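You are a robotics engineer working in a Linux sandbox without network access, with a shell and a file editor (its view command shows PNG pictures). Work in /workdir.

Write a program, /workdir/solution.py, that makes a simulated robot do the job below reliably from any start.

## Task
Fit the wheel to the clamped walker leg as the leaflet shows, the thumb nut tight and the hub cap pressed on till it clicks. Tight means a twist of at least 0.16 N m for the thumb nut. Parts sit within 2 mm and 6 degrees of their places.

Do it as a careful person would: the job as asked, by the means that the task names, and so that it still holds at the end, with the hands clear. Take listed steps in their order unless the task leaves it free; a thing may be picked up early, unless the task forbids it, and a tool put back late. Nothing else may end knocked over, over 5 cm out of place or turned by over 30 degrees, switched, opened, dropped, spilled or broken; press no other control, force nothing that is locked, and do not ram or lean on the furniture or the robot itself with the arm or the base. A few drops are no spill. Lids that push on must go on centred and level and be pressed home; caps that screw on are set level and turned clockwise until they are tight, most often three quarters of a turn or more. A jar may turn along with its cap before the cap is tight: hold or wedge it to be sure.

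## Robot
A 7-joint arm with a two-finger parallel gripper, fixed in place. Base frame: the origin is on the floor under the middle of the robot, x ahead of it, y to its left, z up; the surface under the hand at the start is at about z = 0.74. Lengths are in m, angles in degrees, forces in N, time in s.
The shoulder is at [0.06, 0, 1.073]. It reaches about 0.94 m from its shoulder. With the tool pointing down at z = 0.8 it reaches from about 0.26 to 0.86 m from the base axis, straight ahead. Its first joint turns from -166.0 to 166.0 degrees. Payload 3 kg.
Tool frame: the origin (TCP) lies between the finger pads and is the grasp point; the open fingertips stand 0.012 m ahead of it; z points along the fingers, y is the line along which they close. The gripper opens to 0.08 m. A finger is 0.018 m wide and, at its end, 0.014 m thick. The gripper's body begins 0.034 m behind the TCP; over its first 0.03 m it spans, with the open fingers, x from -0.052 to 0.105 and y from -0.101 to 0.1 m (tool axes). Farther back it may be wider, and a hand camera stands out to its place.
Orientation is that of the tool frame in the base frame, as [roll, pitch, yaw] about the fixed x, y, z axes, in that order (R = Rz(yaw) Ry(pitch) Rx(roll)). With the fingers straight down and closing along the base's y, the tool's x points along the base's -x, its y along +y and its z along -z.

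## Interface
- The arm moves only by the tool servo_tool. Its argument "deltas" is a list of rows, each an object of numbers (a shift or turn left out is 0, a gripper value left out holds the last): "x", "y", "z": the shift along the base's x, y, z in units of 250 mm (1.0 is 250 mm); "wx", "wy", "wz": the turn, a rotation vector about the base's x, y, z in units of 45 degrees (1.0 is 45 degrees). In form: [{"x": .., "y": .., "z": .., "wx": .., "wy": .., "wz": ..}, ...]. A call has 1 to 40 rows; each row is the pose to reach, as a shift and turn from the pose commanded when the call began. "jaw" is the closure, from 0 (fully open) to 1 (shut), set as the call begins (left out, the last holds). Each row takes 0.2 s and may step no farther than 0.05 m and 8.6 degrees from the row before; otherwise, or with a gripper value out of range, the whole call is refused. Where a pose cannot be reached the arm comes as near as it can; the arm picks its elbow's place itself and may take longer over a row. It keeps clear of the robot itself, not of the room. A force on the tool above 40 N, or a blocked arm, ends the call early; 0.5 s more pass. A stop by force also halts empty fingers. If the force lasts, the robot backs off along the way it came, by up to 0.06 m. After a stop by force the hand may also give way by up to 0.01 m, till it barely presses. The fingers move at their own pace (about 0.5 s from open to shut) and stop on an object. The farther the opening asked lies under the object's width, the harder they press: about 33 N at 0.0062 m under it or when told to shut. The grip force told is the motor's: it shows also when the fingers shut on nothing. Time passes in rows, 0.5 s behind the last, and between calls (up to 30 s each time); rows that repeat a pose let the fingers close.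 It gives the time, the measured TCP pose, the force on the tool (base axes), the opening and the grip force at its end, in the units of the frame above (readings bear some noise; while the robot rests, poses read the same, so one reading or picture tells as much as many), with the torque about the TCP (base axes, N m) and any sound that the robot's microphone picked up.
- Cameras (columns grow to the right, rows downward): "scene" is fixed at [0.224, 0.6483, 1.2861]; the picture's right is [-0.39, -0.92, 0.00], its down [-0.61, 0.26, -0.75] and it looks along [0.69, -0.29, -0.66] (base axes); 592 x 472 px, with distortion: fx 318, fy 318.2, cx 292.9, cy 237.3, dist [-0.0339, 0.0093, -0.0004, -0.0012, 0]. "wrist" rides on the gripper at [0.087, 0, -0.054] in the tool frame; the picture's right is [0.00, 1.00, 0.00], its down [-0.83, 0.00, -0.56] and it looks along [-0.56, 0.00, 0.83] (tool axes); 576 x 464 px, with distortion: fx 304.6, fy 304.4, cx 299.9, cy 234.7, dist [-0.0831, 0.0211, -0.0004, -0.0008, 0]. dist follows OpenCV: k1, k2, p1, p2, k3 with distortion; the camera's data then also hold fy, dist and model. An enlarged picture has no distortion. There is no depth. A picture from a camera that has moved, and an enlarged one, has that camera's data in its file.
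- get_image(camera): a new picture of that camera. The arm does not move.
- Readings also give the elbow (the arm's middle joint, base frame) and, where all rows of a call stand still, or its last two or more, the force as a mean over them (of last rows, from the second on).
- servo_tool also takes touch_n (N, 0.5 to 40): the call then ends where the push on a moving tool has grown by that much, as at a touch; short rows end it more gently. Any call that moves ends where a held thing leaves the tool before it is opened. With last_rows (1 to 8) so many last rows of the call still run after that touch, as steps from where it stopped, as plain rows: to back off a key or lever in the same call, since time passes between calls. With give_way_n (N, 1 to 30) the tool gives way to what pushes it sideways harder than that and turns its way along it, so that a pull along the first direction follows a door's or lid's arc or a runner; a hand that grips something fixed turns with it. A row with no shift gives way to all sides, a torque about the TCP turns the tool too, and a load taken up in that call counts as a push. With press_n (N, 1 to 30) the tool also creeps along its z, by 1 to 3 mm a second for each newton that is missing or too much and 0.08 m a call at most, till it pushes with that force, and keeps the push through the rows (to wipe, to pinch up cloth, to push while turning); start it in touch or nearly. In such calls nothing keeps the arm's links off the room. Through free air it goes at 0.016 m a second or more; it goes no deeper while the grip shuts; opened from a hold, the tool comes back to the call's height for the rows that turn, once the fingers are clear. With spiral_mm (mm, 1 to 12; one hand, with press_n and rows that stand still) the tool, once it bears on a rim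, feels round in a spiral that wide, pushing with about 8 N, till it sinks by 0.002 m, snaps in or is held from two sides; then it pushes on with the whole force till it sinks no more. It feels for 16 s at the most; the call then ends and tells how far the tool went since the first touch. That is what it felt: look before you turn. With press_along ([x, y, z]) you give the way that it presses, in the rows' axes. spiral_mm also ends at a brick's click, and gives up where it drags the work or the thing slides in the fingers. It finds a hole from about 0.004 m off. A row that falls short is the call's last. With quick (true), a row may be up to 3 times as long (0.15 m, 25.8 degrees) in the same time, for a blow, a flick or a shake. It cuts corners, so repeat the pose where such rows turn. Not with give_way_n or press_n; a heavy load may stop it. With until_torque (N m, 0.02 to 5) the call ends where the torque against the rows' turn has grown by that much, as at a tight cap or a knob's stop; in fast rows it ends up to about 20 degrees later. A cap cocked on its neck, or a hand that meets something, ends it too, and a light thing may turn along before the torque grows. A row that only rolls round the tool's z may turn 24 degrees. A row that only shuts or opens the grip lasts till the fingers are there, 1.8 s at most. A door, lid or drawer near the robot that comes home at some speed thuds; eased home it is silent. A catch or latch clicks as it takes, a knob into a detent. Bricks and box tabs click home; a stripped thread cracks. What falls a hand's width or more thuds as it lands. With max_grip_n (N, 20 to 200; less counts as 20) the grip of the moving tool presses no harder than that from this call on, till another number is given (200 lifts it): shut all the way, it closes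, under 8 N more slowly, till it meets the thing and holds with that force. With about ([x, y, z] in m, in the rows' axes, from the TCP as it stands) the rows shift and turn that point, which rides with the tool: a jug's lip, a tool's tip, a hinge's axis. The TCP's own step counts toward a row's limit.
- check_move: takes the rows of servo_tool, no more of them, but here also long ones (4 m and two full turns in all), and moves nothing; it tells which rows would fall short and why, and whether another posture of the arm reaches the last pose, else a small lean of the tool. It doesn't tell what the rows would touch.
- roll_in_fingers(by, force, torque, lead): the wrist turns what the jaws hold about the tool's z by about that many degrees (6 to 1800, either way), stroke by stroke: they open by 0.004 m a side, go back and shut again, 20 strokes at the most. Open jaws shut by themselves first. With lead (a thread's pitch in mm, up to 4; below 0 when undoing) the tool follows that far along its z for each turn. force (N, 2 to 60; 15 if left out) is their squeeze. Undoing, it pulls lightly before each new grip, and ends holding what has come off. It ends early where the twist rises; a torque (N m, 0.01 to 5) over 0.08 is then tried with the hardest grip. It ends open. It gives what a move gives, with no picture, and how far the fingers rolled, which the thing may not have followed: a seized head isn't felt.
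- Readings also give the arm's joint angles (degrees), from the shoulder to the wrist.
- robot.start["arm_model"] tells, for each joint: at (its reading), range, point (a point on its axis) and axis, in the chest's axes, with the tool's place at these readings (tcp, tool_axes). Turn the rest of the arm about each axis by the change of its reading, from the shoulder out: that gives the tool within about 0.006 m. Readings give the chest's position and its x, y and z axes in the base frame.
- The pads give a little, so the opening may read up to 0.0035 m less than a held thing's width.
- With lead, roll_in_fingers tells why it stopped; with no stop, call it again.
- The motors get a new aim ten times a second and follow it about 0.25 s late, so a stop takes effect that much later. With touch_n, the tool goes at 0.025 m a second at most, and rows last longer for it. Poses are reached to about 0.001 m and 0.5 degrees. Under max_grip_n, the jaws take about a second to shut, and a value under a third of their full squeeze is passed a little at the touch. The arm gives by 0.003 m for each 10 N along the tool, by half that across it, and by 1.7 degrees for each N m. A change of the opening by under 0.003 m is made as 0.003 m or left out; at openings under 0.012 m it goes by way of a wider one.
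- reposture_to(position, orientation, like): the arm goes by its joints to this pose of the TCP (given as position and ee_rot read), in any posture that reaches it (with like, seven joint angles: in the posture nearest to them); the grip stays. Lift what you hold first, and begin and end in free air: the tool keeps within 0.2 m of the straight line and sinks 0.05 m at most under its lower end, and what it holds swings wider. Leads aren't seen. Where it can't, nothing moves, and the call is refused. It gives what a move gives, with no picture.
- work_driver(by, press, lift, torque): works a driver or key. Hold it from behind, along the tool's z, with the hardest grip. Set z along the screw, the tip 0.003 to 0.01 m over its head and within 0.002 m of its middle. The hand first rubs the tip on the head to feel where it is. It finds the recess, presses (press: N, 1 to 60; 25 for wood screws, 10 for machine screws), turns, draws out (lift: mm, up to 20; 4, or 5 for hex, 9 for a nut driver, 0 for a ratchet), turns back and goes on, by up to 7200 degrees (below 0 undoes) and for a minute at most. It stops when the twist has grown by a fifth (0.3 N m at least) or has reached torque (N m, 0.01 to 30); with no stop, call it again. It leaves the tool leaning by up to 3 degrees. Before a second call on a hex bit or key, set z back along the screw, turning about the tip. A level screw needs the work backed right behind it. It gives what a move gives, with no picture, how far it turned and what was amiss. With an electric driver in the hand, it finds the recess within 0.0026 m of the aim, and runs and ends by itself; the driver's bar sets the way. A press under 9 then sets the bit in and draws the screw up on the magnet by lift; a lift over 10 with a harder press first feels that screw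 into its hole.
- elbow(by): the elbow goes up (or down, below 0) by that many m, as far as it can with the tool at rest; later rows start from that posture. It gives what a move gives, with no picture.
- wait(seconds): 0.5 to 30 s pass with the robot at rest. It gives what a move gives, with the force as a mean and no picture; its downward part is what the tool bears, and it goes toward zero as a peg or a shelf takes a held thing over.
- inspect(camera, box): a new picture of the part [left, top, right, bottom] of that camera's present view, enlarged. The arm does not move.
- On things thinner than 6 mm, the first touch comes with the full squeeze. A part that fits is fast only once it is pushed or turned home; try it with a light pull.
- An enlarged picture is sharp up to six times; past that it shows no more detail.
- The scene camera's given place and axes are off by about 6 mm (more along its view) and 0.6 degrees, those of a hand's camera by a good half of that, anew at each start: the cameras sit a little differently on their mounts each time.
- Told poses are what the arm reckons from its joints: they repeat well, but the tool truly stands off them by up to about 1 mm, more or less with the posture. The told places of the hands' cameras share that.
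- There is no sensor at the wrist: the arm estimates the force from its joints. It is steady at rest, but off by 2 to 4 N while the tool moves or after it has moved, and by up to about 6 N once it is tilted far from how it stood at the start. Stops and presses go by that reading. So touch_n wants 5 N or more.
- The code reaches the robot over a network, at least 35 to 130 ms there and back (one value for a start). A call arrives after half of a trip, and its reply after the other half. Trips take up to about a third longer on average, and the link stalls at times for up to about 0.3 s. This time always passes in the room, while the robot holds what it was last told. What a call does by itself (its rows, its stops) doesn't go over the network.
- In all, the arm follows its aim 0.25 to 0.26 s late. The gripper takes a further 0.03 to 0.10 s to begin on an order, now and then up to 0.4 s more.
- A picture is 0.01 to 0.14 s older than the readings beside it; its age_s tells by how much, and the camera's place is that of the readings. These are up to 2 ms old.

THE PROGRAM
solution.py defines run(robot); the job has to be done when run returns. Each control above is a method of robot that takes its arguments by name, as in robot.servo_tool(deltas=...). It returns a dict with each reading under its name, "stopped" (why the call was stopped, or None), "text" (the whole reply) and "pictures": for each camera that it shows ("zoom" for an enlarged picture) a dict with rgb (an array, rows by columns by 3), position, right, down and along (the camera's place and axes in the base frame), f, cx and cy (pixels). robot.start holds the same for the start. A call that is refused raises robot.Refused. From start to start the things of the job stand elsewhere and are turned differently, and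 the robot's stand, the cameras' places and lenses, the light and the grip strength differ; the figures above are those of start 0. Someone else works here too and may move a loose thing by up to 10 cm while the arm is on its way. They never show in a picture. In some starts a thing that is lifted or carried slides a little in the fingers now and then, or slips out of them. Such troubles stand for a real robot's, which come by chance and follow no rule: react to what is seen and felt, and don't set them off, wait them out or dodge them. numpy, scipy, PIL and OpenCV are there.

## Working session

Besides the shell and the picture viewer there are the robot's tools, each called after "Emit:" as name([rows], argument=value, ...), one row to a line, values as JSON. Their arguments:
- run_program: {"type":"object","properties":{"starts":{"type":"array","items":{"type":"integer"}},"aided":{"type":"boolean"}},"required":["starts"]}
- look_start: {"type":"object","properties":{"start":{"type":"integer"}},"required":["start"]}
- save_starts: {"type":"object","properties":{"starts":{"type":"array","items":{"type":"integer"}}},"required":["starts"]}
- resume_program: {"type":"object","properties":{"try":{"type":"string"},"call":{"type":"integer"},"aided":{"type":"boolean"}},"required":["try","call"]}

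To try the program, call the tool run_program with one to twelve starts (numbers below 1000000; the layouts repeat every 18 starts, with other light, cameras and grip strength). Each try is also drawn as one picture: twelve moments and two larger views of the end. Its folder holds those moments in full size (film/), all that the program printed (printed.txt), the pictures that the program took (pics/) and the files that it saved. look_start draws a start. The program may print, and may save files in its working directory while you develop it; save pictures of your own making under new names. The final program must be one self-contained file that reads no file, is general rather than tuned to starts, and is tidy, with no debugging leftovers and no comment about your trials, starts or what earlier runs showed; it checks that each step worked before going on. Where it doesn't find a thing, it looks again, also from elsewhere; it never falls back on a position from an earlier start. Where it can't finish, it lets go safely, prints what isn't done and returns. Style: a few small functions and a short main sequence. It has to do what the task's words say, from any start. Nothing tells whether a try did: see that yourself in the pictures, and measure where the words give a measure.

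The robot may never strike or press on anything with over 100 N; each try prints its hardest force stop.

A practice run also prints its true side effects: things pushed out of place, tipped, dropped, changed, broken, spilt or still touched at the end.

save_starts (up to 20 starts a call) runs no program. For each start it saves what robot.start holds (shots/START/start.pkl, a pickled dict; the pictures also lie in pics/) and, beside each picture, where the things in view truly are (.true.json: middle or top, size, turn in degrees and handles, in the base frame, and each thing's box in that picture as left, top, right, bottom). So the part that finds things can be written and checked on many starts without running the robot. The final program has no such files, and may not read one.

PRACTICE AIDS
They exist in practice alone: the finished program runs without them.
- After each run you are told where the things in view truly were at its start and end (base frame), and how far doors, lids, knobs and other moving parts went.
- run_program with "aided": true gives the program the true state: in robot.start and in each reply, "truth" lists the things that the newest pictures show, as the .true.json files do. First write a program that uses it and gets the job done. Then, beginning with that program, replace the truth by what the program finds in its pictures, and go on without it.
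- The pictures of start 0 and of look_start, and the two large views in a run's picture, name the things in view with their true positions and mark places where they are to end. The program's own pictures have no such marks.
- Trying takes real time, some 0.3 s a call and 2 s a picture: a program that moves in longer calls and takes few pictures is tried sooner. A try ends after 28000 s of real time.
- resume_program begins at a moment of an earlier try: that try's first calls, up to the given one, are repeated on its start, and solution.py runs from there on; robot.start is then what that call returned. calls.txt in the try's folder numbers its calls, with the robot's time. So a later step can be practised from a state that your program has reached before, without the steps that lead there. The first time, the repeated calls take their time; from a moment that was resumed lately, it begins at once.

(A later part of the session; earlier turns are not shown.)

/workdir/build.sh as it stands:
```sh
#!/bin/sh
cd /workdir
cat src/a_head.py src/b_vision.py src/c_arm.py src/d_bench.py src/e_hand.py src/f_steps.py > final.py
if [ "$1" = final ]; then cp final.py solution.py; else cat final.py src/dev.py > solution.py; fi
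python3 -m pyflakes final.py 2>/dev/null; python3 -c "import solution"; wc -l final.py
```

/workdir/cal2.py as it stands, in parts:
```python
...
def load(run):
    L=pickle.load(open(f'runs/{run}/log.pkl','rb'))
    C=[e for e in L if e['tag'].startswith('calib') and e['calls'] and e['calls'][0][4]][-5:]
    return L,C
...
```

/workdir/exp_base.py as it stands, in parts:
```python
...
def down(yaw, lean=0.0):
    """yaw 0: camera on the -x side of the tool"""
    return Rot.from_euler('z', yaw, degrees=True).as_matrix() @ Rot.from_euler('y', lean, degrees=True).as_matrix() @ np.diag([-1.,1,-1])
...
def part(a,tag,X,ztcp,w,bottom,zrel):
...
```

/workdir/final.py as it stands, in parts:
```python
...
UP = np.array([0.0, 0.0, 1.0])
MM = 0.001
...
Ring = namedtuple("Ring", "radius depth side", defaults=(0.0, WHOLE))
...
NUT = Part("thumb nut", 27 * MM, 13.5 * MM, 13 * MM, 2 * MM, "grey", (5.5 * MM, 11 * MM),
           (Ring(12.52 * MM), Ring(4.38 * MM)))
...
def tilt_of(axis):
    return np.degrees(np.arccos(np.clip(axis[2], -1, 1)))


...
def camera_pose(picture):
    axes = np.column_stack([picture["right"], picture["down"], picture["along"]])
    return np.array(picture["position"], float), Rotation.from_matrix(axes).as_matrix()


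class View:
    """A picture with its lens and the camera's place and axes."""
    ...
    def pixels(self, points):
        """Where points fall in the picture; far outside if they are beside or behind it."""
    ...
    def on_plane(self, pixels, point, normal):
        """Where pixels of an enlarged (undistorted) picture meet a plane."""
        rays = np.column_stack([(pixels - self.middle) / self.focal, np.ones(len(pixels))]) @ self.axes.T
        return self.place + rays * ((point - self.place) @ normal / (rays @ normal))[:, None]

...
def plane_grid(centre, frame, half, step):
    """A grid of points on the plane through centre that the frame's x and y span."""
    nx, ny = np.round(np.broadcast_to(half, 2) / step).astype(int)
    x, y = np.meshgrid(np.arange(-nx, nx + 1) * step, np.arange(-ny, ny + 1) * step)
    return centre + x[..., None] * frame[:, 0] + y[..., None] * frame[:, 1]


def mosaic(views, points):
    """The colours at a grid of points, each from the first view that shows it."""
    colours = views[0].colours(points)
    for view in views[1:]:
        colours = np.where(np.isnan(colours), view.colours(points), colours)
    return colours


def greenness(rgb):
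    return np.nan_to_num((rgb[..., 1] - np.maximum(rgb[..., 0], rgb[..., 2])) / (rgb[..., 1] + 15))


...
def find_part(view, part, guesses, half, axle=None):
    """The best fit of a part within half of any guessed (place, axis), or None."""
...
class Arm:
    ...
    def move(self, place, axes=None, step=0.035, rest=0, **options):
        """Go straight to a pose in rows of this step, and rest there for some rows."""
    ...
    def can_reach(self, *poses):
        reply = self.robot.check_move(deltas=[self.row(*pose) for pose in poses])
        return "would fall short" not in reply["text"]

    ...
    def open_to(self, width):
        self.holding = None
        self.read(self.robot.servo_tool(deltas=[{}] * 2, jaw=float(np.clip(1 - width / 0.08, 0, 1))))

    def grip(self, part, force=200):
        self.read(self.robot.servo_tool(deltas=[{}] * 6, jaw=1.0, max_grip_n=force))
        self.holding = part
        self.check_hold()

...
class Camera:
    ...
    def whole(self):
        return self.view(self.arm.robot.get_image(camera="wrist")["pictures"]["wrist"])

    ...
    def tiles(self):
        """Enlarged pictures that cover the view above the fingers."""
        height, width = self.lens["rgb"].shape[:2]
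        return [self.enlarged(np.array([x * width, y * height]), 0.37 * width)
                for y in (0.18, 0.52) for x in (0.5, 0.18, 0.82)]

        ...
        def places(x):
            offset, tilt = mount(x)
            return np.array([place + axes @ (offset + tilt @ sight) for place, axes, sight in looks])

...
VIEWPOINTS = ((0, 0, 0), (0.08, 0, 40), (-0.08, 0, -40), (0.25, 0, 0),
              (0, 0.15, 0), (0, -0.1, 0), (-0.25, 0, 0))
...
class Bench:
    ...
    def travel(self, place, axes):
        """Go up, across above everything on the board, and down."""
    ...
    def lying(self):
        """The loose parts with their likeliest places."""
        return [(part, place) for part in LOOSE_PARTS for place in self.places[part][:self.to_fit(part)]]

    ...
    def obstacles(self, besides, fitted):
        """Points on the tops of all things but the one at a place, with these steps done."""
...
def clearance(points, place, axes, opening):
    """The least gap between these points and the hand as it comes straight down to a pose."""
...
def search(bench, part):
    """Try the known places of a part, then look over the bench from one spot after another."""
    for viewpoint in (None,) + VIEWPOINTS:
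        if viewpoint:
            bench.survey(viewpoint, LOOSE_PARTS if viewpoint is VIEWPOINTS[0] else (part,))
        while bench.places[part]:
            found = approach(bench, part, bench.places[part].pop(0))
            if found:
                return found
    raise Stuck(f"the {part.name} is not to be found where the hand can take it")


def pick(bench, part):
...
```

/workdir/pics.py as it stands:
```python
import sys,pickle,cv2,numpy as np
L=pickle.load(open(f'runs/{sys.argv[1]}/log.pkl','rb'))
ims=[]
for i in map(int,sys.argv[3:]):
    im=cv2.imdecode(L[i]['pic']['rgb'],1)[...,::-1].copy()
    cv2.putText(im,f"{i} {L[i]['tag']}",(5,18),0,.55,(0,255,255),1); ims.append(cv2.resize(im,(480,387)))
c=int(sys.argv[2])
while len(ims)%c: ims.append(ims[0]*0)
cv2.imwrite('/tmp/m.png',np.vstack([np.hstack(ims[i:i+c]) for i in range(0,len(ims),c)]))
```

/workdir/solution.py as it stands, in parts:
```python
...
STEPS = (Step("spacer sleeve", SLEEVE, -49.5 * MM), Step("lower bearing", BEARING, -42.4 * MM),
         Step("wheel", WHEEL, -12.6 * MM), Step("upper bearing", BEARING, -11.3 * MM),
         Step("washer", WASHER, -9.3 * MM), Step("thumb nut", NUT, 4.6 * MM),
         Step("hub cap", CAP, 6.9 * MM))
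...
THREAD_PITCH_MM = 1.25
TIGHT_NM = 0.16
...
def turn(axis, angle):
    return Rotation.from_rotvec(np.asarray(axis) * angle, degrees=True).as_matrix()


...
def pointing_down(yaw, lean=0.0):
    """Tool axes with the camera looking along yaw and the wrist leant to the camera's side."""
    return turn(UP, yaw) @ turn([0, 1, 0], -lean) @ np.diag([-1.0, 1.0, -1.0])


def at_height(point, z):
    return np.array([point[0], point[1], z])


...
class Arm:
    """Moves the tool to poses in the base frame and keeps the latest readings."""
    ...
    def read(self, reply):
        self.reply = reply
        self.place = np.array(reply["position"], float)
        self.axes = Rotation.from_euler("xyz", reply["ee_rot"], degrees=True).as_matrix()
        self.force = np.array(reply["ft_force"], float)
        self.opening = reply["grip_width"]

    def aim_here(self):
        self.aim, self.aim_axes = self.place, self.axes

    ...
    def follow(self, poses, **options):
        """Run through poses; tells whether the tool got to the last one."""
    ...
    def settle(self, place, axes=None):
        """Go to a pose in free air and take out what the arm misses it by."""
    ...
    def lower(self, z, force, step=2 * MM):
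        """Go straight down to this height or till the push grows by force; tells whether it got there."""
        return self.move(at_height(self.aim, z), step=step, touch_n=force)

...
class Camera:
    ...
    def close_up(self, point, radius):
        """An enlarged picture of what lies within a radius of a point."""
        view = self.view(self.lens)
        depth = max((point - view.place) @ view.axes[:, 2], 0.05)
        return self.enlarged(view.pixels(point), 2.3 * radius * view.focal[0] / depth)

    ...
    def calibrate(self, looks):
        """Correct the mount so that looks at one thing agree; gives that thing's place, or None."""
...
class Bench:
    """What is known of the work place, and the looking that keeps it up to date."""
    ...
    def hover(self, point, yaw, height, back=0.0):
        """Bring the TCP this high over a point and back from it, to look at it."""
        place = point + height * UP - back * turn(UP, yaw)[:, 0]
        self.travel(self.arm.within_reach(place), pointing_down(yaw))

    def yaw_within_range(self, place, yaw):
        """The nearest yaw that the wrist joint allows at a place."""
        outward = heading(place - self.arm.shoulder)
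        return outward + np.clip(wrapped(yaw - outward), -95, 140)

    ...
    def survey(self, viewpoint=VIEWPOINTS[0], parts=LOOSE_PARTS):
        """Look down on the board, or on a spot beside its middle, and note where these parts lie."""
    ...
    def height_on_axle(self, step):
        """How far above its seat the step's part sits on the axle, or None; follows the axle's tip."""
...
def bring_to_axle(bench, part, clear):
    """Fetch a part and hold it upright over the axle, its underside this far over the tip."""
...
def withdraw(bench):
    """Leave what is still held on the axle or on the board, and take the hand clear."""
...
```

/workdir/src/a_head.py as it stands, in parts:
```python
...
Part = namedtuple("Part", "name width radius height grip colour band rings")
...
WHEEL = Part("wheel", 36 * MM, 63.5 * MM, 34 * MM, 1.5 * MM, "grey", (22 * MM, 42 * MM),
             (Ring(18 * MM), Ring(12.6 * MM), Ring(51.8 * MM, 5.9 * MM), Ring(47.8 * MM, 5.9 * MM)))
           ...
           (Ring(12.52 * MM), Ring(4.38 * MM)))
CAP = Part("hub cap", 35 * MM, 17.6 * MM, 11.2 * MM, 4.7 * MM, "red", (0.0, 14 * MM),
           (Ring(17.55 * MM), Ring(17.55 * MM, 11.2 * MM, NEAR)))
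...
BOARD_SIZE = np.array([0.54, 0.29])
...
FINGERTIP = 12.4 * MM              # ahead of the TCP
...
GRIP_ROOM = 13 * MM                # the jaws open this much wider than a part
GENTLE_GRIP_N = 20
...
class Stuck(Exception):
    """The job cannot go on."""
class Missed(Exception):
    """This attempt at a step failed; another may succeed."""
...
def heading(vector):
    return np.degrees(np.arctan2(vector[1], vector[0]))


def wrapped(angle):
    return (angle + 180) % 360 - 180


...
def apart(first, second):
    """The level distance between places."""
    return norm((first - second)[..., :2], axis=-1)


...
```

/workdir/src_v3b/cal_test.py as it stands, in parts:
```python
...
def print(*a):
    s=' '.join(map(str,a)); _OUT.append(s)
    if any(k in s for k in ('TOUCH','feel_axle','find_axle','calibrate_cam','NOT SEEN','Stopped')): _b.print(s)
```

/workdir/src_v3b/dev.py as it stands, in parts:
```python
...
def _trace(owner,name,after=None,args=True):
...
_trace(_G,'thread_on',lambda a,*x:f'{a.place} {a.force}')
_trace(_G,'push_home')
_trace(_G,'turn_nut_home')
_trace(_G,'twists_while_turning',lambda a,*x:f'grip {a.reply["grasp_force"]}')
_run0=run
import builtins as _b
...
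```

View /workdir/start0/pics/000_wrist.png

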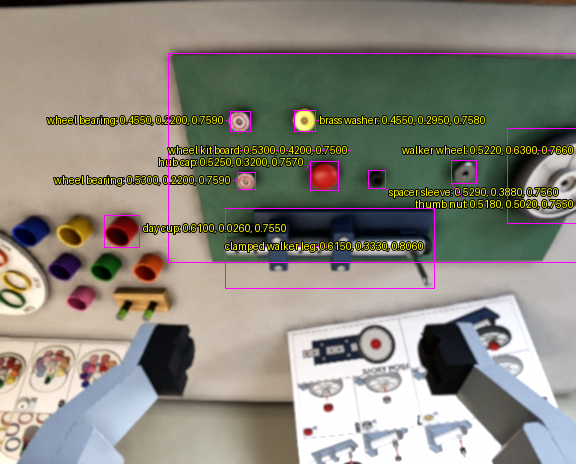

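```bash
cd /workdir; cat > flip1.py <<'EOF'
import json,cv2,numpy as np
from final import *
np.set_printoptions(precision=4,suppress=True,linewidth=200)
def V(run,n):
    j=json.load(open(f'runs/{run}/pics/{n:03d}_zoom.json')); j['rgb']=cv2.imread(f'runs/{run}/pics/{n:03d}_zoom.png')[...,::-1]
    return View(j,*camera_pose(j))
if __name__=='__main__':
    v=V('042_start5003',223); g=v.on_plane(v.middle[None],np.array([0,0,.762]),UP)[0]
    s=find_part(v,NUT,[(g,UP)],0.014); print(s); z=s.centre[2]
    for n in (248,262,275,289):
        v=V('042_start5003',n); g=v.on_plane(v.middle[None],np.array([0,0,z]),UP)[0]
        for ro,ri in ((12.52,4.38),(12.9,5.2),(13.0,5.2),(13.0,5.3),(12.9,5.1),(12.9,5.3)):
            P=NUT._replace(rings=(Ring(ro*MM),Ring(ri*MM)))
            s=find_part(v,P,[(g,UP)],0.014); print(n,ro,ri,None if s is None else (np.round((s.centre[2]-z)*1000,2),round(s.quality,2),round(tilt_of(s.axis),1)))
EOF
python3 flip1.py; ls shots | tr '\n' ' '
```

```text
Sighting(centre=array([0.3862, 0.4663, 0.7584]), axis=array([-0.005 ,  0.0026,  1.    ]), quality=np.float64(0.9055555555555556))
248 12.52 4.38 (np.float64(5.95), np.float64(0.43), np.float64(5.6))
248 12.9 5.2 (np.float64(0.48), np.float64(0.8), np.float64(0.1))
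248 13.0 5.2 (np.float64(-0.59), np.float64(0.68), np.float64(0.1))
248 13.0 5.3 (np.float64(-0.54), np.float64(0.98), np.float64(0.1))
248 12.9 5.1 (np.float64(0.41), np.float64(0.57), np.float64(0.2))
248 12.9 5.3 (np.float64(0.36), np.float64(0.98), np.float64(0.1))
262 12.52 4.38 None
262 12.9 5.2 (np.float64(0.45), np.float64(0.79), np.float64(0.1))
262 13.0 5.2 (np.float64(-0.65), np.float64(0.69), np.float64(0.2))
262 13.0 5.3 (np.float64(-0.56), np.float64(0.96), np.float64(0.1))
262 12.9 5.1 (np.float64(0.36), np.float64(0.59), np.float64(0.3))
262 12.9 5.3 (np.float64(0.36), np.float64(0.98), np.float64(0.1))
275 12.52 4.38 None
275 12.9 5.2 (np.float64(0.25), np.float64(0.77), np.float64(0.1))
275 13.0 5.2 (np.float64(-0.81), np.float64(0.67), np.float64(0.2))
275 13.0 5.3 (np.float64(-0.73), np.float64(0.98), np.float64(0.2))
275 12.9 5.1 (np.float64(0.17), np.float64(0.59), np.float64(0.2))
275 12.9 5.3 (np.float64(0.16), np.float64(0.98), np.float64(0.2))
289 12.52 4.38 None
289 12.9 5.2 (np.float64(0.22), np.float64(0.81), np.float64(0.1))
289 13.0 5.2 (np.float64(-0.88), np.float64(0.7), np.float64(0.2))
289 13.0 5.3 (np.float64(-0.83), np.float64(0.98), np.float64(0.1))
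289 12.9 5.1 (np.float64(0.12), np.float64(0.56), np.float64(0.2))
289 12.9 5.3 (np.float64(0.12), np.float64(0.99), np.float64(0.1))
0 1 10 11 12 13 14 15 16 17 2 3 3019 4 5 6 7 8 9 
```

Emit:
save_starts(starts=[5003])

```text
shots/5003: start.pkl, pics/000_scene.true.json, pics/000_wrist.true.json
```

```bash
cd /workdir; cat > src/flip_setup.py <<'EOF'

# ---- experiment harness
import pickle
UNDER=NUT._replace(rings=(Ring(12.93*MM),Ring(5.3*MM)))
def setup(robot):
    S=pickle.load(open('/workdir/shots/5003/start.pkl','rb'))
    class Proxy:
        def __getattr__(self,k): return getattr(robot,k)
    r=Proxy(); r.start=S
    arm=Arm(r); bench=Bench(arm)
    arm.read(robot.start); arm.aim_here()
    bench.board=np.array([0.48,0.47,0.749]); bench.frame=turn(UP,90); bench.axle=np.array([0.565,0.490,0.864])
    bench.fitted=list(STEPS[:5])
    import os
    if os.path.exists('/workdir/cam5003.pkl'):
        bench.camera.offset,bench.camera.tilt,bench.axle=pickle.load(open('/workdir/cam5003.pkl','rb'))
        return bench
    place=np.array([0.373,0.512,0.762]); looks=[]
    for swing, height, back in ((0, 0.16, -0.06), (0, 0.08, 0), (-45, 0.08, 0), (90, 0.08, 0)):
        bench.hover(place, bench.yaw_within_range(place, bench.yaw + swing), height, back)
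        view = bench.camera.close_up(place, 0.028)
        place = find_part(view, UNDER, [(place, UP)], 0.014).centre
        looks.append((arm.place, arm.axes, (place - view.place) @ view.axes))
    top=bench.camera.calibrate(looks); _b.print('top',top)
    bench.camera.offset=bench.camera.offset+(0.762-top[2])*UP@arm.axes
    for _ in range(2): _b.print(bench.height_on_axle(STEPS[4]),bench.axle)
    pickle.dump((bench.camera.offset,bench.camera.tilt,bench.axle),open('cam5003.pkl','wb'))
    return bench
EOF
cat > /tmp/t.py <<'EOF'

_find1=find_part
def find_part(view,part,*a,**k): return _find1(view,UNDER if part is NUT else part,*a,**k)
def _run0(robot):
    bench=setup(robot)
    try:
        bench.survey()
        step=STEPS[5]
        hold=bring_to_axle(bench, NUT, 4 * MM); arm=bench.arm
        arm.lower(arm.aim[2] - 10 * MM, 5, step=1 * MM); _b.print(arm.place,arm.force)
        arm.follow([(arm.aim, arm.aim_axes)] * 8, press_n=5); _b.print(arm.place,arm.force)
        for _ in range(2):
            arm.holding=None
            arm.read(arm.robot.roll_in_fingers(by=720, force=15, torque=1.4 * TIGHT_NM, lead=THREAD_PITCH_MM)); arm.aim_here()
            _b.print(arm.reply['text'][:900])
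            arm.settle(at_height(bench.axle, arm.place[2]), pointing_down(bench.yaw))
        _b.print('height',bench.height_on_axle(step))
    except Stuck as t: print('Stuck',t)
    withdraw(bench)
EOF
./build.sh; cat src/flip_setup.py /tmp/t.py >> solution.py
```

```text
1102 final.py
```

Emit:
resume_program(try="042_start5003", call=204)

```text
start 5003: the program ran to its end; ended at 461 s after 52 calls; force stops 0; side effects: none; picture: runs/044_start5003/film.png
truly, at the start (base frame, m): spacer sleeve middle [0.443, 0.497, 0.756], turned 7.0 degrees; wheel bearing middle [0.405, 0.27, 0.759], turned -90.0 degrees; walker wheel middle [0.386, 0.632, 0.766], turned -19.0 degrees; wheel bearing middle [0.48, 0.27, 0.759], turned -90.0 degrees; brass washer middle [0.405, 0.345, 0.758], turned -90.0 degrees; thumb nut middle [0.383, 0.466, 0.755], turned 164.0 degrees; hub cap middle [0.465, 0.444, 0.757], turned 89.0 degrees
truly, at the end (base frame, m): walker wheel middle [0.566, 0.49, 0.834], turned -21.0 degrees; thumb nut middle [0.565, 0.49, 0.861], turned -135.0 degrees; hub cap middle [0.442, 0.409, 0.757], turned 73.0 degrees; clamped walker leg middle [0.565, 0.382, 0.806], turned -90.0 degrees; wheel kit board middle [0.48, 0.47, 0.75], turned -90.0 degrees; walker wheel leaflet middle [0.819, 0.359, 0.873], turned -95.0 degrees
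top [0.3739 0.5126 0.7594]
-0.0005527118689691024 [0.5648 0.4902 0.864 ]
0.00017650715949635298 [0.565  0.4903 0.864 ]
[0.5646 0.4899 0.8788] [0.1 0.4 2.5]
[0.5645 0.4898 0.8788] [-0.2  0.4  3.3]
t: 405.7
position: [0.5649, 0.4904, 0.8784]
ee_rot: [179.1, -0.1, 179.4]
ft_force: [0.7, 1.1, 1.9]
mean force: [0.64, 1.12, 1.9]
wrist_torque: [-0.3, 0.15, -0.04]
grip_width: 0.0405
grasp_force: 0.1
joint angles: [43.5, 39.5, 0.7, 89.9, 0.5, 50.0, 44.3]
elbow: [0.2509, 0.183, 1.264]
chest position: [0.0, -0.0001, 1.0732]
chest axes: [[1.0, 0.0, 0.0], [0.0, 1.0, 0.0], [0.0, 0.0, 1.0]]
fingers rolled: 720.0
strokes: 5
t: 455.5
position: [0.5657, 0.4898, 0.8785]
ee_rot: [-179.9, -0.1, 179.6]
ft_force: [1.1, 0.5, 1.2]
mean force: [1.22, 0.59, 1.37]
wrist_torque: [-0.27, 0.2, 0.05]
grip_width: 0.0393
grasp_force: 0.0
joint angles: [41.1, 39.9, 3.7, 89.0, -3.0, 51.3, 46.2]
elbow: [0.2569, 0.179, 1.2622]
chest position: [0.0, -0.0001, 1.0732]
chest axes: [[1.0, 0.0, 0.0], [0.0, 1.0, 0.0], [0.0, 0.0, 1.0]]
fingers rolled: 720.0
strokes: 5
height -0.0010552086384746362
[ 460.5] pictures 15 cpu 9.4 wall 187
```

```bash
cd /workdir; awk '/plan_grasp  thumb/,/height_on_axle  thumb/' runs/041_start4013/trace.txt | cut -c1-200; echo; tail -14 runs/044_start5003/trace.txt | cut -c1-200; python3 pics.py 044_start5003 2 12 13 14
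```

```text
[ 291.5] plan_grasp  thumb nut [0.382  0.4662 0.7617] -> G([0.382  0.4662 0.7637] yaw -0 lean 0) 
[ 297.2] look_closely  thumb nut [0.382  0.4662 0.7617] -> S([0.3828 0.4665 0.7617] tilt 0.2 q0.85) 
[ 308.2]    seen S([0.565  0.4908 0.9117] tilt 0.5 q0.54) pic 47
[ 308.2] measure_hold  thumb nut H([-0.2 -0.   2.1] ax [-0.1 -0.1] lean 0) -> H([-0.2  0.   2.1] ax [-0.1 -0.1] lean 0) 
[ 312.9]    ! stopped in row 7: touch [0.5645 0.4901 0.878 ] [-0.4  0.7  1.5] 0.0256
[ 363.9]    ! strokes: 5 [0.5646 0.4903 0.8762] [-1.2  0.7  0.8] 0.0408
[ 414.1]    ! strokes: 5 [0.5645 0.4902 0.8728] [-0.2  0.1  0.1] 0.0408
[ 471.5]    ! strokes: 6 | stopped: the twist at the wrist rose to the torque asked for [0.5647 0.4908 0.871 ] [-0.4  0.2  0.6] 0.0408
[ 479.7] twists_while_turning  21 -> [0.04, 0.07, 0.0, -0.02, -0.05, -0.1, -0.13] grip 0.0
[ 504.1] twists_while_turning  69 -> [0.18, 0.3, 0.16, 0.27, 0.23, 0.17, 0.15, 0.1, 0.19, 0.27, 0.4, 0.37, 0.24, 0.26, 0.33, 0.17, 0.14, 0.06, 0.11, 0.3, 0.38, 0.35, 0.33] grip 31.1
[ 505.3] turn_nut_home  [0.5648 0.4906 0.871 ] -> 0.3805 
[ 508.2]    seen S([0.5649 0.4904 0.868 ] tilt 0.4 q0.52) pic 48
[ 508.2] height_on_axle  thumb nut -> -0.0001 axle [0.5648 0.4906 0.8637]

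[ 323.1]    seen S([0.5647 0.4907 0.8542] tilt 1.3 q0.67) pic 4
[ 323.1] height_on_axle  washer -> -0.0006 axle [0.5648 0.4902 0.864 ]
[ 324.7]    seen S([0.5654 0.4905 0.8543] tilt 1.3 q0.69) pic 5
[ 324.7] height_on_axle  washer -> 0.0002 axle [0.565  0.4903 0.864 ]
[ 327.5] survey  -> None hub cap [[0.445, 0.411]]; thumb nut [[0.376, 0.513]]
[ 327.5] plan_grasp  thumb nut [0.3756 0.5126 0.762 ] -> G([0.3756 0.5126 0.764 ] yaw -0 lean 0) 
[ 336.8] look_closely  thumb nut [0.3756 0.5126 0.762 ] -> S([0.3739 0.5127 0.7617] tilt 0.3 q0.99) 
[ 347.8]    seen S([0.5638 0.4901 0.9116] tilt 0.6 q0.88) pic 13
[ 347.8] measure_hold  thumb nut H([ 0.  -0.   2.1] ax [0.1 0.4] lean 0) -> H([0.2 0.  2.8] ax [0.1 0.4] lean 0) 
[ 354.9]    ! stopped in row 7: touch [0.5646 0.4899 0.8788] [0.1 0.4 2.5] 0.0255
[ 405.7]    ! strokes: 5 [0.5649 0.4904 0.8784] [0.7 1.1 1.9] 0.0405
[ 455.5]    ! strokes: 5 [0.5657 0.4898 0.8785] [1.1 0.5 1.2] 0.0393
[ 458.6]    seen S([0.5635 0.4901 0.8692] tilt 1.1 q0.76) pic 14
[ 458.6] height_on_axle  thumb nut -> -0.0011 axle [0.565  0.4903 0.864 ]
```

View /tmp/m.png

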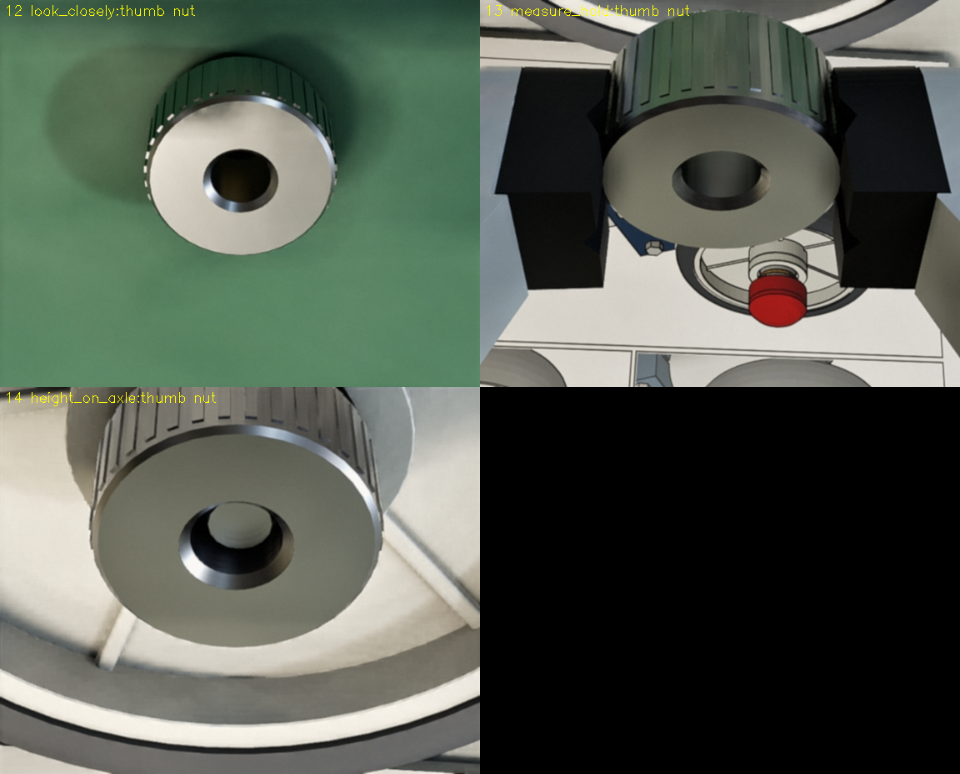

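```bash
cd /workdir; cp -r src src_v4; cp final.py src_v4/solution_built.py
cat > src/e_hand2.py <<'EOF'
# ---------------------------------------------------------------- fallen parts
# A part that slipped may stand on its edge, and the nut may lie upside down. The
# hand turns it face up by taking it at one lean and putting it down at another.

FORWARD_LEAN, BACK_LEAN = 27, -50  # what the camera and its bracket allow over the board


def strays(bench, part, viewpoint):
    """The middles of small things on the board that are neither pegs nor other parts."""
    bench.survey(viewpoint, ())
    grid = plane_grid(bench.board + part.radius * UP, bench.frame, BOARD_SIZE / 2, MM)
    green = greenness(mosaic(bench.camera.tiles(), grid))
    _, _, stats, middles = cv2.connectedComponentsWithStats((green < np.median(green) / 2).astype(np.uint8))
    known = bench.pegs + [place for _, place in bench.lying()]
    for (x, y), area in zip(middles.astype(int), stats[:, cv2.CC_STAT_AREA]):
        if 25 < area < 1500 and all(apart(grid[y, x], place) > 12 * MM for place in known):
            yield grid[y, x]


def look_at_fallen(bench, part, place):
    """The middle of a part that has fallen about here and the axis of the face that shows, or None."""
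    for swing in (0, 70, 140, -70):
        yaw = bench.yaw_within_range(place, bench.yaw + swing)
        bench.hover(place, yaw, 0.16, back=0.1)
        view = bench.camera.close_up(place, part.radius + 18 * MM)
        lies = [(part, part.radius, [-turn(UP, yaw + angle)[:, 0] for angle in range(-48, 49, 4)])]
        lies += [(NUT_UNDERSIDE, NUT.height, [UP])] if part is NUT else []
        for face, height, axes in lies:
            centre = at_height(place, bench.board[2] + height)
            seen = find_part(view, face, [(centre, axis) for axis in axes], 16 * MM)
            if seen and abs(seen.axis[2] - axes[0][2]) < 0.2 and abs(seen.centre[2] - centre[2]) < 5 * MM:
                centre = view.on_plane(view.pixels(seen.centre[None]), centre, UP)[0]
                return centre - seen.axis * part.height / 2, seen.axis
    return None


def fingertip_pose(bench, middle, yaw, lean):
    """The pose in which the ends of the fingers take a part by its middle."""
    axes = pointing_down(yaw, lean)
    lowest = np.abs(axes[2]) @ [9 * MM, 0, FINGERTIP]
    rise = max(5 * MM, bench.board[2] + lowest - middle[2])
    return middle + axes[:, 2] * rise / axes[2, 2], axes


def has_room(bench, part, middle, yaw, leans):
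    """Whether the hand can take a part here at this yaw and all of these leans."""
    points = bench.obstacles(middle, bench.fitted)
    poses = [fingertip_pose(bench, middle, yaw, lean) for lean in leans]
    return (abs(wrapped(bench.yaw_within_range(middle, yaw) - yaw)) < 1
            and all(clearance(points, *pose, part.width + GRIP_ROOM) > 3 * MM for pose in poses)
            and bench.arm.can_reach(*poses))


def come_down(bench, place, axes, beyond):
    """Go over a pose and down to it, or to a touch up to this far beyond it."""
    if apart(bench.arm.place, place) > 0.03:
        bench.travel(at_height(place, bench.travel_height), axes)
    bench.arm.settle(place + 0.03 * UP, axes)
    bench.arm.lower(place[2] - beyond, 6)


def rock(bench, part, middle, taking, spot, putting):
    """Take a part with the hand at one yaw and lean, and put it on a spot with the hand at another."""
    arm = bench.arm
    arm.open_to(part.width + GRIP_ROOM)
    come_down(bench, *fingertip_pose(bench, middle, *taking), 0)
    arm.grip(part, GENTLE_GRIP_N)
    held, axes = (middle - arm.place) @ arm.axes, pointing_down(*putting)
    arm.move(arm.aim + 0.03 * UP, step=7 * MM)
    come_down(bench, spot - axes @ held, axes, 3 * MM)
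    let_go(arm, part)
    arm.move(arm.aim + 0.02 * UP, pointing_down(putting[0]))


def turn_face_up(bench, part, middle, axis):
    """Rock a fallen part over at the board's free end; tells whether the hand had room for it."""
    on_edge = axis[2] < 0.5
    yaws = heading(-axis) + np.array([0, 180]) if on_edge else bench.yaw + np.arange(0, 360, 30)
    yaw = next((yaw for yaw in yaws if has_room(bench, part, middle, yaw, [0])), None)
    options = [(bench.board + bench.frame @ [along, across, part.height / 2], bench.yaw + swing)
               for across in (0.095, 0.06) for along in (0.1, 0.05, 0.15, 0, 0.2) for swing in (120, 90)]
    spot, rocking = next((option for option in options
                          if has_room(bench, part, *option, [FORWARD_LEAN, BACK_LEAN])), (None, None))
    if yaw is None or spot is None:
        return False
    if not on_edge:
        rock(bench, part, middle, (yaw, 0), spot, (rocking, 0))
        rock(bench, part, spot, (rocking, FORWARD_LEAN), spot, (rocking, BACK_LEAN))
        middle, yaw = at_height(spot, bench.board[2] + part.radius), rocking
    rock(bench, part, middle, (yaw, 0), spot, (rocking, BACK_LEAN))
    return True


def recover(bench, part):
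    """Look for a fallen part and turn it face up; tells whether it did."""
    for viewpoint in VIEWPOINTS[:3]:
        for place in strays(bench, part, viewpoint):
            fallen = look_at_fallen(bench, part, place)
            if fallen and turn_face_up(bench, part, *fallen):
                return True
    return False


EOF
python3 - <<'EOF'
p='/workdir/src/a_head.py'; s=open(p).read()
s=s.replace('''CAP = Part(''','''NUT_UNDERSIDE = NUT._replace(rings=(Ring(12.93 * MM), Ring(5.3 * MM)))
CAP = Part(''')
open(p,'w').write(s)
p='/workdir/src/e_hand.py'; s=open(p).read()
s=s.replace('''                return found
    raise Stuck(f"the {part.name} is not to be found''','''                return found
    if part is not WHEEL and recover(bench, part):
        raise Missed(f"the {part.name} had fallen over and was turned")
    raise Stuck(f"the {part.name} is not to be found''')
open(p,'w').write(s)
p='/workdir/src/dev.py'; s=open(p).read()
s=s.replace("_trace(_G,'push_home')","_trace(_G,'push_home')\n_trace(_G,'look_at_fallen')\n_trace(_G,'has_room')\n_trace(_G,'come_down',lambda b,*a:f'{b.arm.place} {b.arm.force} {b.arm.reply[\"joint angles\"]}')")
open(p,'w').write(s)
EOF
sed -i 's#src/e_hand.py src/f_steps.py#src/e_hand.py src/e_hand2.py src/f_steps.py#' build.sh
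cp runs/044_start5003/cam5003.pkl . ; cat > /tmp/t.py <<'EOF'

_let0=let_go
def let_go(arm,part):
    _let0(arm,part); B[0].camera.whole(); arm.robot.get_image(camera='scene')
B=[None]
def _run0(robot):
    bench=B[0]=setup(robot)
    try:
        bench.survey(); bench.places[NUT]=[]
        bench.pegs=[np.array([0.405,0.27,0.763]),np.array([0.48,0.27,0.763]),np.array([0.405,0.345,0.758])]
        _b.print(recover(bench,NUT))
        bench.survey()
        _b.print(search(bench,NUT))
    except (Stuck,Missed) as t: print('Stuck',t)
    withdraw(bench)
EOF
./build.sh; cat src/flip_setup.py /tmp/t.py >> solution.py
```

```text
1208 final.py
```

Emit:
resume_program(try="042_start5003", call=204)

```text
start 5003: the program ran to its end; ended at 396 s after 78 calls; force stops 0; side effects: none; picture: runs/045_start5003/film.png
truly, at the start (base frame, m): spacer sleeve middle [0.443, 0.497, 0.756], turned 7.0 degrees; wheel bearing middle [0.405, 0.27, 0.759], turned -90.0 degrees; walker wheel middle [0.386, 0.632, 0.766], turned -19.0 degrees; wheel bearing middle [0.48, 0.27, 0.759], turned -90.0 degrees; brass washer middle [0.405, 0.345, 0.758], turned -90.0 degrees; thumb nut middle [0.383, 0.466, 0.755], turned 164.0 degrees; hub cap middle [0.465, 0.444, 0.757], turned 89.0 degrees
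truly, at the end (base frame, m): wheel bearing middle [0.565, 0.49, 0.849], turned -84.0 degrees; walker wheel middle [0.566, 0.49, 0.834], turned -19.0 degrees; brass washer middle [0.565, 0.49, 0.854], turned -90.0 degrees; thumb nut middle [0.384, 0.528, 0.755], turned 45.0 degrees; hub cap middle [0.442, 0.41, 0.757], turned 73.0 degrees; wheel kit board middle [0.48, 0.47, 0.75], turned -90.0 degrees; clamped walker leg middle [0.565, 0.383, 0.806], turned -90.0 degrees
True
(Sighting(centre=array([0.3851, 0.5287, 0.7616]), axis=array([-0.01  , -0.0014,  0.9999]), quality=np.float64(0.8888888888888888)), Grasp(place=array([0.3851, 0.5287, 0.7636]), yaw=np.float64(-7.105427357601002e-15), lean=0))
[ 395.9] pictures 29 cpu 12.1 wall 79
```

```bash
cd /workdir; cut -c1-250 runs/045_start5003/trace.txt; ls runs/045_start5003/pics | grep -v json | tr '\n' ' '
```

```text
[ 301.2] survey  -> None hub cap [[0.445, 0.411]]; thumb nut [[0.376, 0.513]]
[ 306.7] survey  0 0 0  -> None hub cap [[0.445, 0.411]]
[ 310.2]    NOT SEEN thumb nut look_at_fallen:thumb nut pic 18
[ 310.2]    seen S([0.3749 0.5125 0.7624] tilt 0.6 q0.77) pic 18
[ 310.2] look_at_fallen  thumb nut [0.376  0.512  0.7625] -> [0.3753 0.5125 0.7555] [-0.0107 -0.0026  0.9999] 
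[ 310.2] has_room  thumb nut [0.3753 0.5125 0.7555] -0.0000 [0] -> True 
[ 310.2] has_room  thumb nut [0.385  0.57   0.7555] 120.0000 [27, -50] -> False 
[ 310.2] has_room  thumb nut [0.385  0.57   0.7555] 90.0000 [27, -50] -> False 
[ 310.2] has_room  thumb nut [0.385  0.52   0.7555] 120.0000 [27, -50] -> False 
[ 310.2] has_room  thumb nut [0.385  0.52   0.7555] 90.0000 [27, -50] -> True 
[ 320.9] come_down  [0.3753 0.5125 0.7614] [[-1.  0.  0.]
 [ 0.  1.  0.]
 [ 0.  0. -1.]] 0 -> None [0.3755 0.513  0.7618] [ 1.3 -0.7  4.3] [63.7, 38.6, -4.9, 113.6, 7.3, 27.9, 53.3]
[ 332.4]    ! stopped in row 16: touch [0.3847 0.5211 0.7618] [0.7 0.3 0.8] 0.0258
[ 332.4] come_down  [0.3849 0.5205 0.7616] [[-0. -1.  0.]
 [-1.  0.  0.]
 [ 0.  0. -1.]] 0.0030 -> None [0.3847 0.5211 0.7618] [0.7 0.3 0.8] [47.5, 40.5, 10.2, 110.4, -12.7, 30.4, -23.9]
[ 342.3] come_down  [0.385  0.5156 0.7641] [[-0.    -1.     0.   ]
 [-0.891  0.     0.454]
 [-0.454  0.    -0.891]] 0 -> None [0.3857 0.5152 0.7645] [0.2 2.1 1.5] [26.1, 44.0, 27.7, 124.3, -5.8, -3.9, -40.6]
[ 355.1]    ! stopped in row 15: touch [0.385  0.5281 0.7684] [-2.6  1.3  4.6] 0.0258
[ 355.1] come_down  [0.3852 0.5275 0.762 ] [[-0.     -1.     -0.    ]
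 [-0.6428  0.     -0.766 ]
 [ 0.766   0.     -0.6428]] 0.0030 -> None [0.385  0.5281 0.7684] [-2.6  1.3  4.6] [64.9, 72.4, 0.7, 48.5, -19.8, 105.6, -21.8]
[ 365.8] come_down  [0.385  0.52   0.7675] [[-0. -1.  0.]
 [-1.  0.  0.]
 [ 0.  0. -1.]] 0 -> None [0.3849 0.5198 0.7668] [-2.9  2.3  2.7] [47.8, 39.7, 9.9, 110.9, -13.0, 30.5, -23.3]
[ 375.4]    ! stopped in row 13: touch [0.385  0.5231 0.768 ] [-0.4 -1.4  5.3] 0.0258
[ 375.4] come_down  [0.3849 0.5231 0.7584] [[-0.     -1.     -0.    ]
 [-0.6428  0.     -0.766 ]
 [ 0.766   0.     -0.6428]] 0.0030 -> None [0.385  0.5231 0.768 ] [-0.4 -1.4  5.3] [64.1, 70.7, 1.7, 51.7, -20.8, 104.3, -21.1]
[ 384.7] survey  -> None hub cap [[0.445, 0.411]]; thumb nut [[0.387, 0.529]]
[ 384.7] plan_grasp  thumb nut [0.387  0.5288 0.762 ] -> G([0.387  0.5288 0.764 ] yaw -0 lean 0) 
[ 393.5] look_closely  thumb nut [0.387  0.5288 0.762 ] -> S([0.3851 0.5287 0.7616] tilt 0.6 q0.89) 
240_zoom.png 241_zoom.png 242_zoom.png 243_zoom.png 244_zoom.png 245_zoom.png 247_zoom.png 248_zoom.png 249_zoom.png 250_zoom.png 251_zoom.png 252_zoom.png 253_zoom.png 254_zoom.png 255_zoom.png 256_zoom.png 257_zoom.png 258_zoom.png 260_zoom.png 276_wrist.png 277_scene.png 291_wrist.png 292_scene.png 304_wrist.png 305_scene.png 309_zoom.png 310_zoom.png 311_zoom.png 312_zoom.png 313_zoom.png 314_zoom.png 319_zoom.png 
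```

View /workdir/runs/045_start5003/film.png

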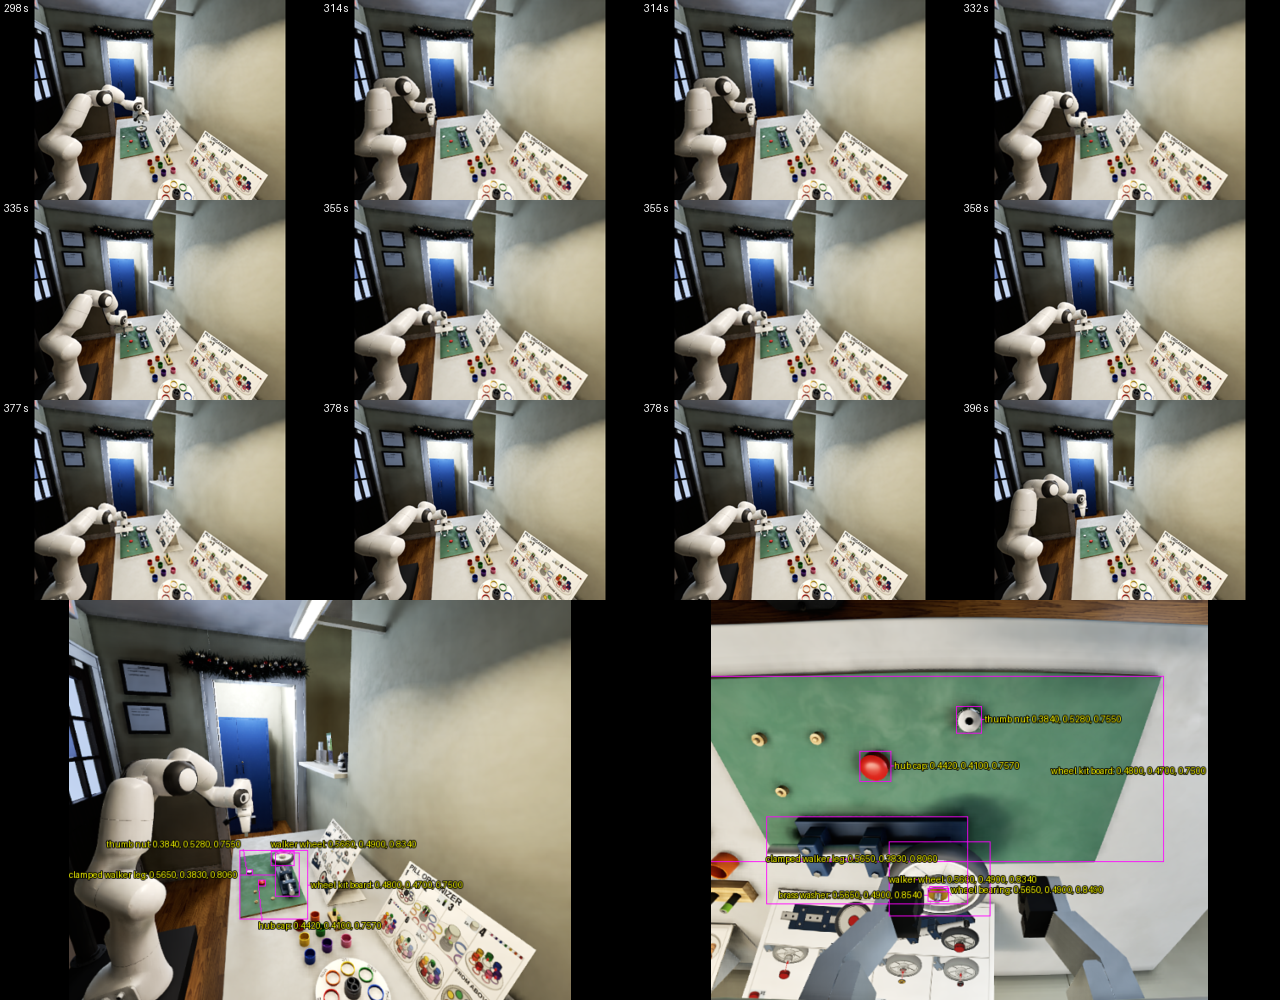

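```bash
cd /workdir; ls runs/045_start5003/film; python3 - <<'EOF'
import cv2,glob,numpy as np
fs=sorted(glob.glob('/workdir/runs/045_start5003/film/*'))
a=[cv2.imread(f'/workdir/runs/045_start5003/pics/{n}') for n in ('291_wrist.png','304_wrist.png')]
sc=[f for f in fs if 'wrist' not in f]
b=[cv2.resize(cv2.imread(sc[i])[180:380,130:380],(576,464),interpolation=cv2.INTER_CUBIC) for i in (5,8)]
cv2.imwrite('/tmp/m.png',np.vstack([np.hstack(a),np.hstack(b)]))
EOF
```

```text
00_298s.png
01_314s.png
02_314s.png
03_332s.png
04_335s.png
05_355s.png
06_355s.png
07_358s.png
08_377s.png
09_378s.png
10_378s.png
11_396s.png
```

View /tmp/m.png

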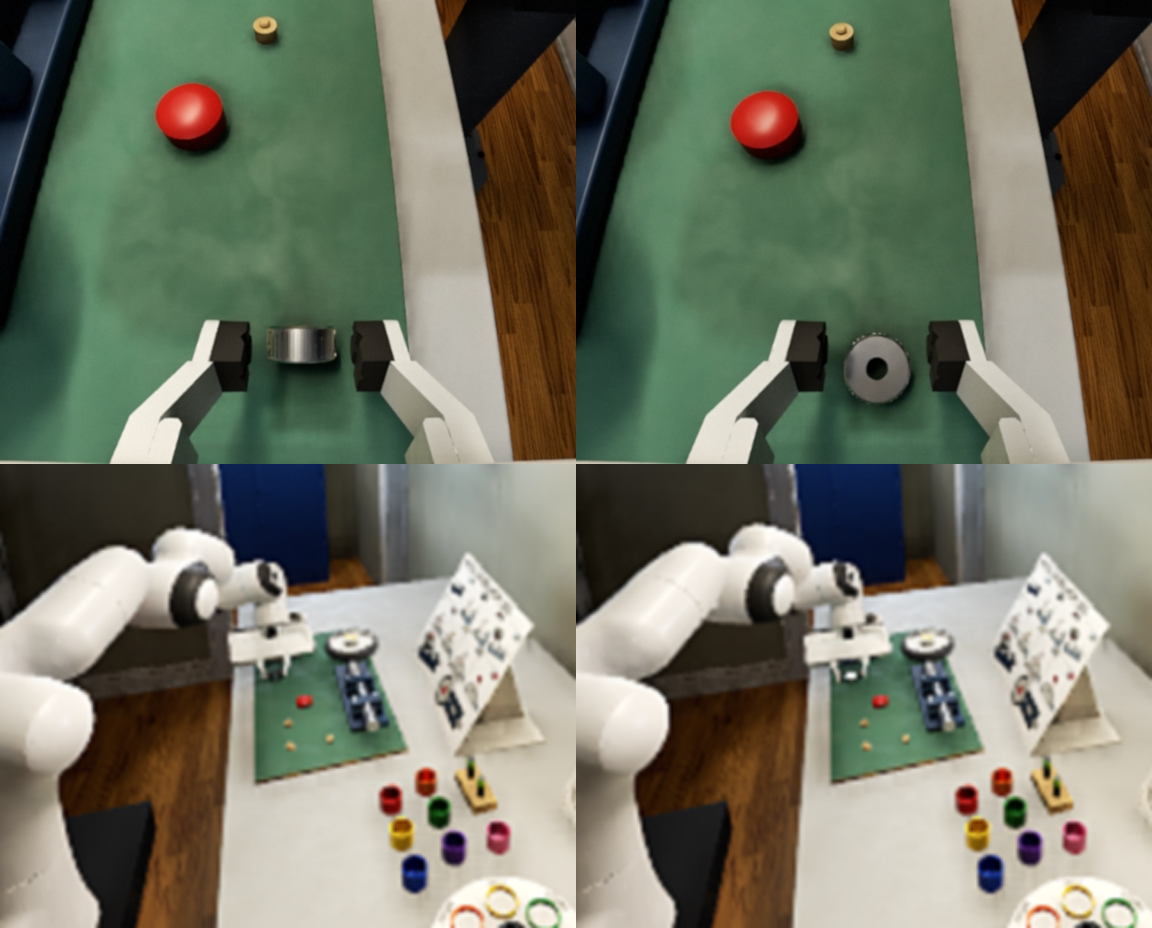

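```bash
cd /workdir; python3 - <<'EOF'
import json,glob,pickle,numpy as np
for s in range(18):
    T=[]
    for f in glob.glob(f'shots/{s}/pics/*.true.json'):
        j=json.load(open(f)); T+= j if isinstance(j,list) else j.get('things',[])
    b=[t for t in T if 'board' in str(t.get('name'))]
    print(s,[(t.get('middle'),t.get('turn',t.get('turned'))) for t in b][:1] or T[:1])
S=pickle.load(open('shots/0/start.pkl','rb')); print(S['arm_model']['range'])
EOF
```

```text
0 [(None, None)]
1 [{'name': 'spacer sleeve', 'centre': [0.332, 0.473, 0.756], 'size': [0.019, 0.019, 0.014], 'yaw': -135.0, 'tilt': 0, 'foot_top_z': [0.749, 0.763], 'box': [357, 208, 371, 223]}]
2 [{'name': 'spacer sleeve', 'centre': [0.44, 0.47, 0.756], 'size': [0.019, 0.019, 0.014], 'yaw': -131.0, 'tilt': 0, 'foot_top_z': [0.749, 0.763], 'box': [318, 330, 328, 341]}]
3 [(None, None)]
4 [{'name': 'spacer sleeve', 'centre': [0.439, 0.433, 0.756], 'size': [0.019, 0.019, 0.014], 'yaw': 121.0, 'tilt': 0, 'foot_top_z': [0.749, 0.763]}]
5 [(None, None)]
6 [(None, None)]
7 [(None, None)]
8 [(None, None)]
9 [(None, None)]
10 [(None, None)]
11 [(None, None)]
12 [(None, None)]
13 [(None, None)]
14 [(None, None)]
15 [{'name': 'spacer sleeve', 'centre': [0.53, 0.406, 0.756], 'size': [0.019, 0.019, 0.014], 'yaw': 19.0, 'tilt': 0, 'foot_top_z': [0.749, 0.763]}]
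16 [(None, None)]
17 [{'name': 'spacer sleeve', 'centre': [0.443, 0.497, 0.756], 'size': [0.019, 0.019, 0.014], 'yaw': 7.0, 'tilt': 0, 'foot_top_z': [0.749, 0.763], 'box': [319, 278, 331, 292]}]
[[-164.0, 164.0], [-99.0, 99.0], [-164.0, 164.0], [6.0, 174.0], [-164.0, 164.0], [-33.0, 179.0], [-209.0, 119.0]]
```

```bash
cd /workdir; cat > /tmp/t.py <<'EOF'

def _run0(robot):
    bench=Bench(Arm(robot)); arm=bench.arm
    SW=(120,90,60,-60,-90,-120,180)
    _b.print('swings',SW,' along -0.05 0 0.05 0.1 0.15; c=no clearance r=no reach')
    for x,y,a in ((0.53,0.42,90),(0.43,0.57,90),(0.672,-0.148,45),(0.467,0.424,135),(0.58,0.47,90),(0.63,0.42,90),(0.664,0.055,45)):
        bench.board=np.array([x,y,0.749]); bench.frame=turn(UP,a); bench.axle=bench.board+bench.frame@[0.02,-0.085,0.115]
        bench.pegs=[bench.board+bench.frame@p for p in ([-0.2,0,0.014],[-0.2,0.075,0.014],[-0.125,0.075,0.009])]
        bench.fitted=list(STEPS[:5]); out=[]
        bench.hover(bench.board,bench.yaw,0.3)
        for sw in SW:
            s=''
            for along in (-0.05,0,0.05,0.1,0.15):
                m=bench.board+bench.frame@[along,0.095,0.0065]
                poses=[fingertip_pose(bench,m,bench.yaw+sw,l) for l in (27,-50)]
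                pts=bench.obstacles(m,bench.fitted)
                s+='c' if not all(clearance(pts,*p,0.04)>0.003 for p in poses) else '+' if arm.can_reach(*poses) else 'r'
            out.append(s)
        _b.print((x,y,a),*out)
EOF
./build.sh; cat /tmp/t.py >> solution.py
```

```text
1208 final.py
```

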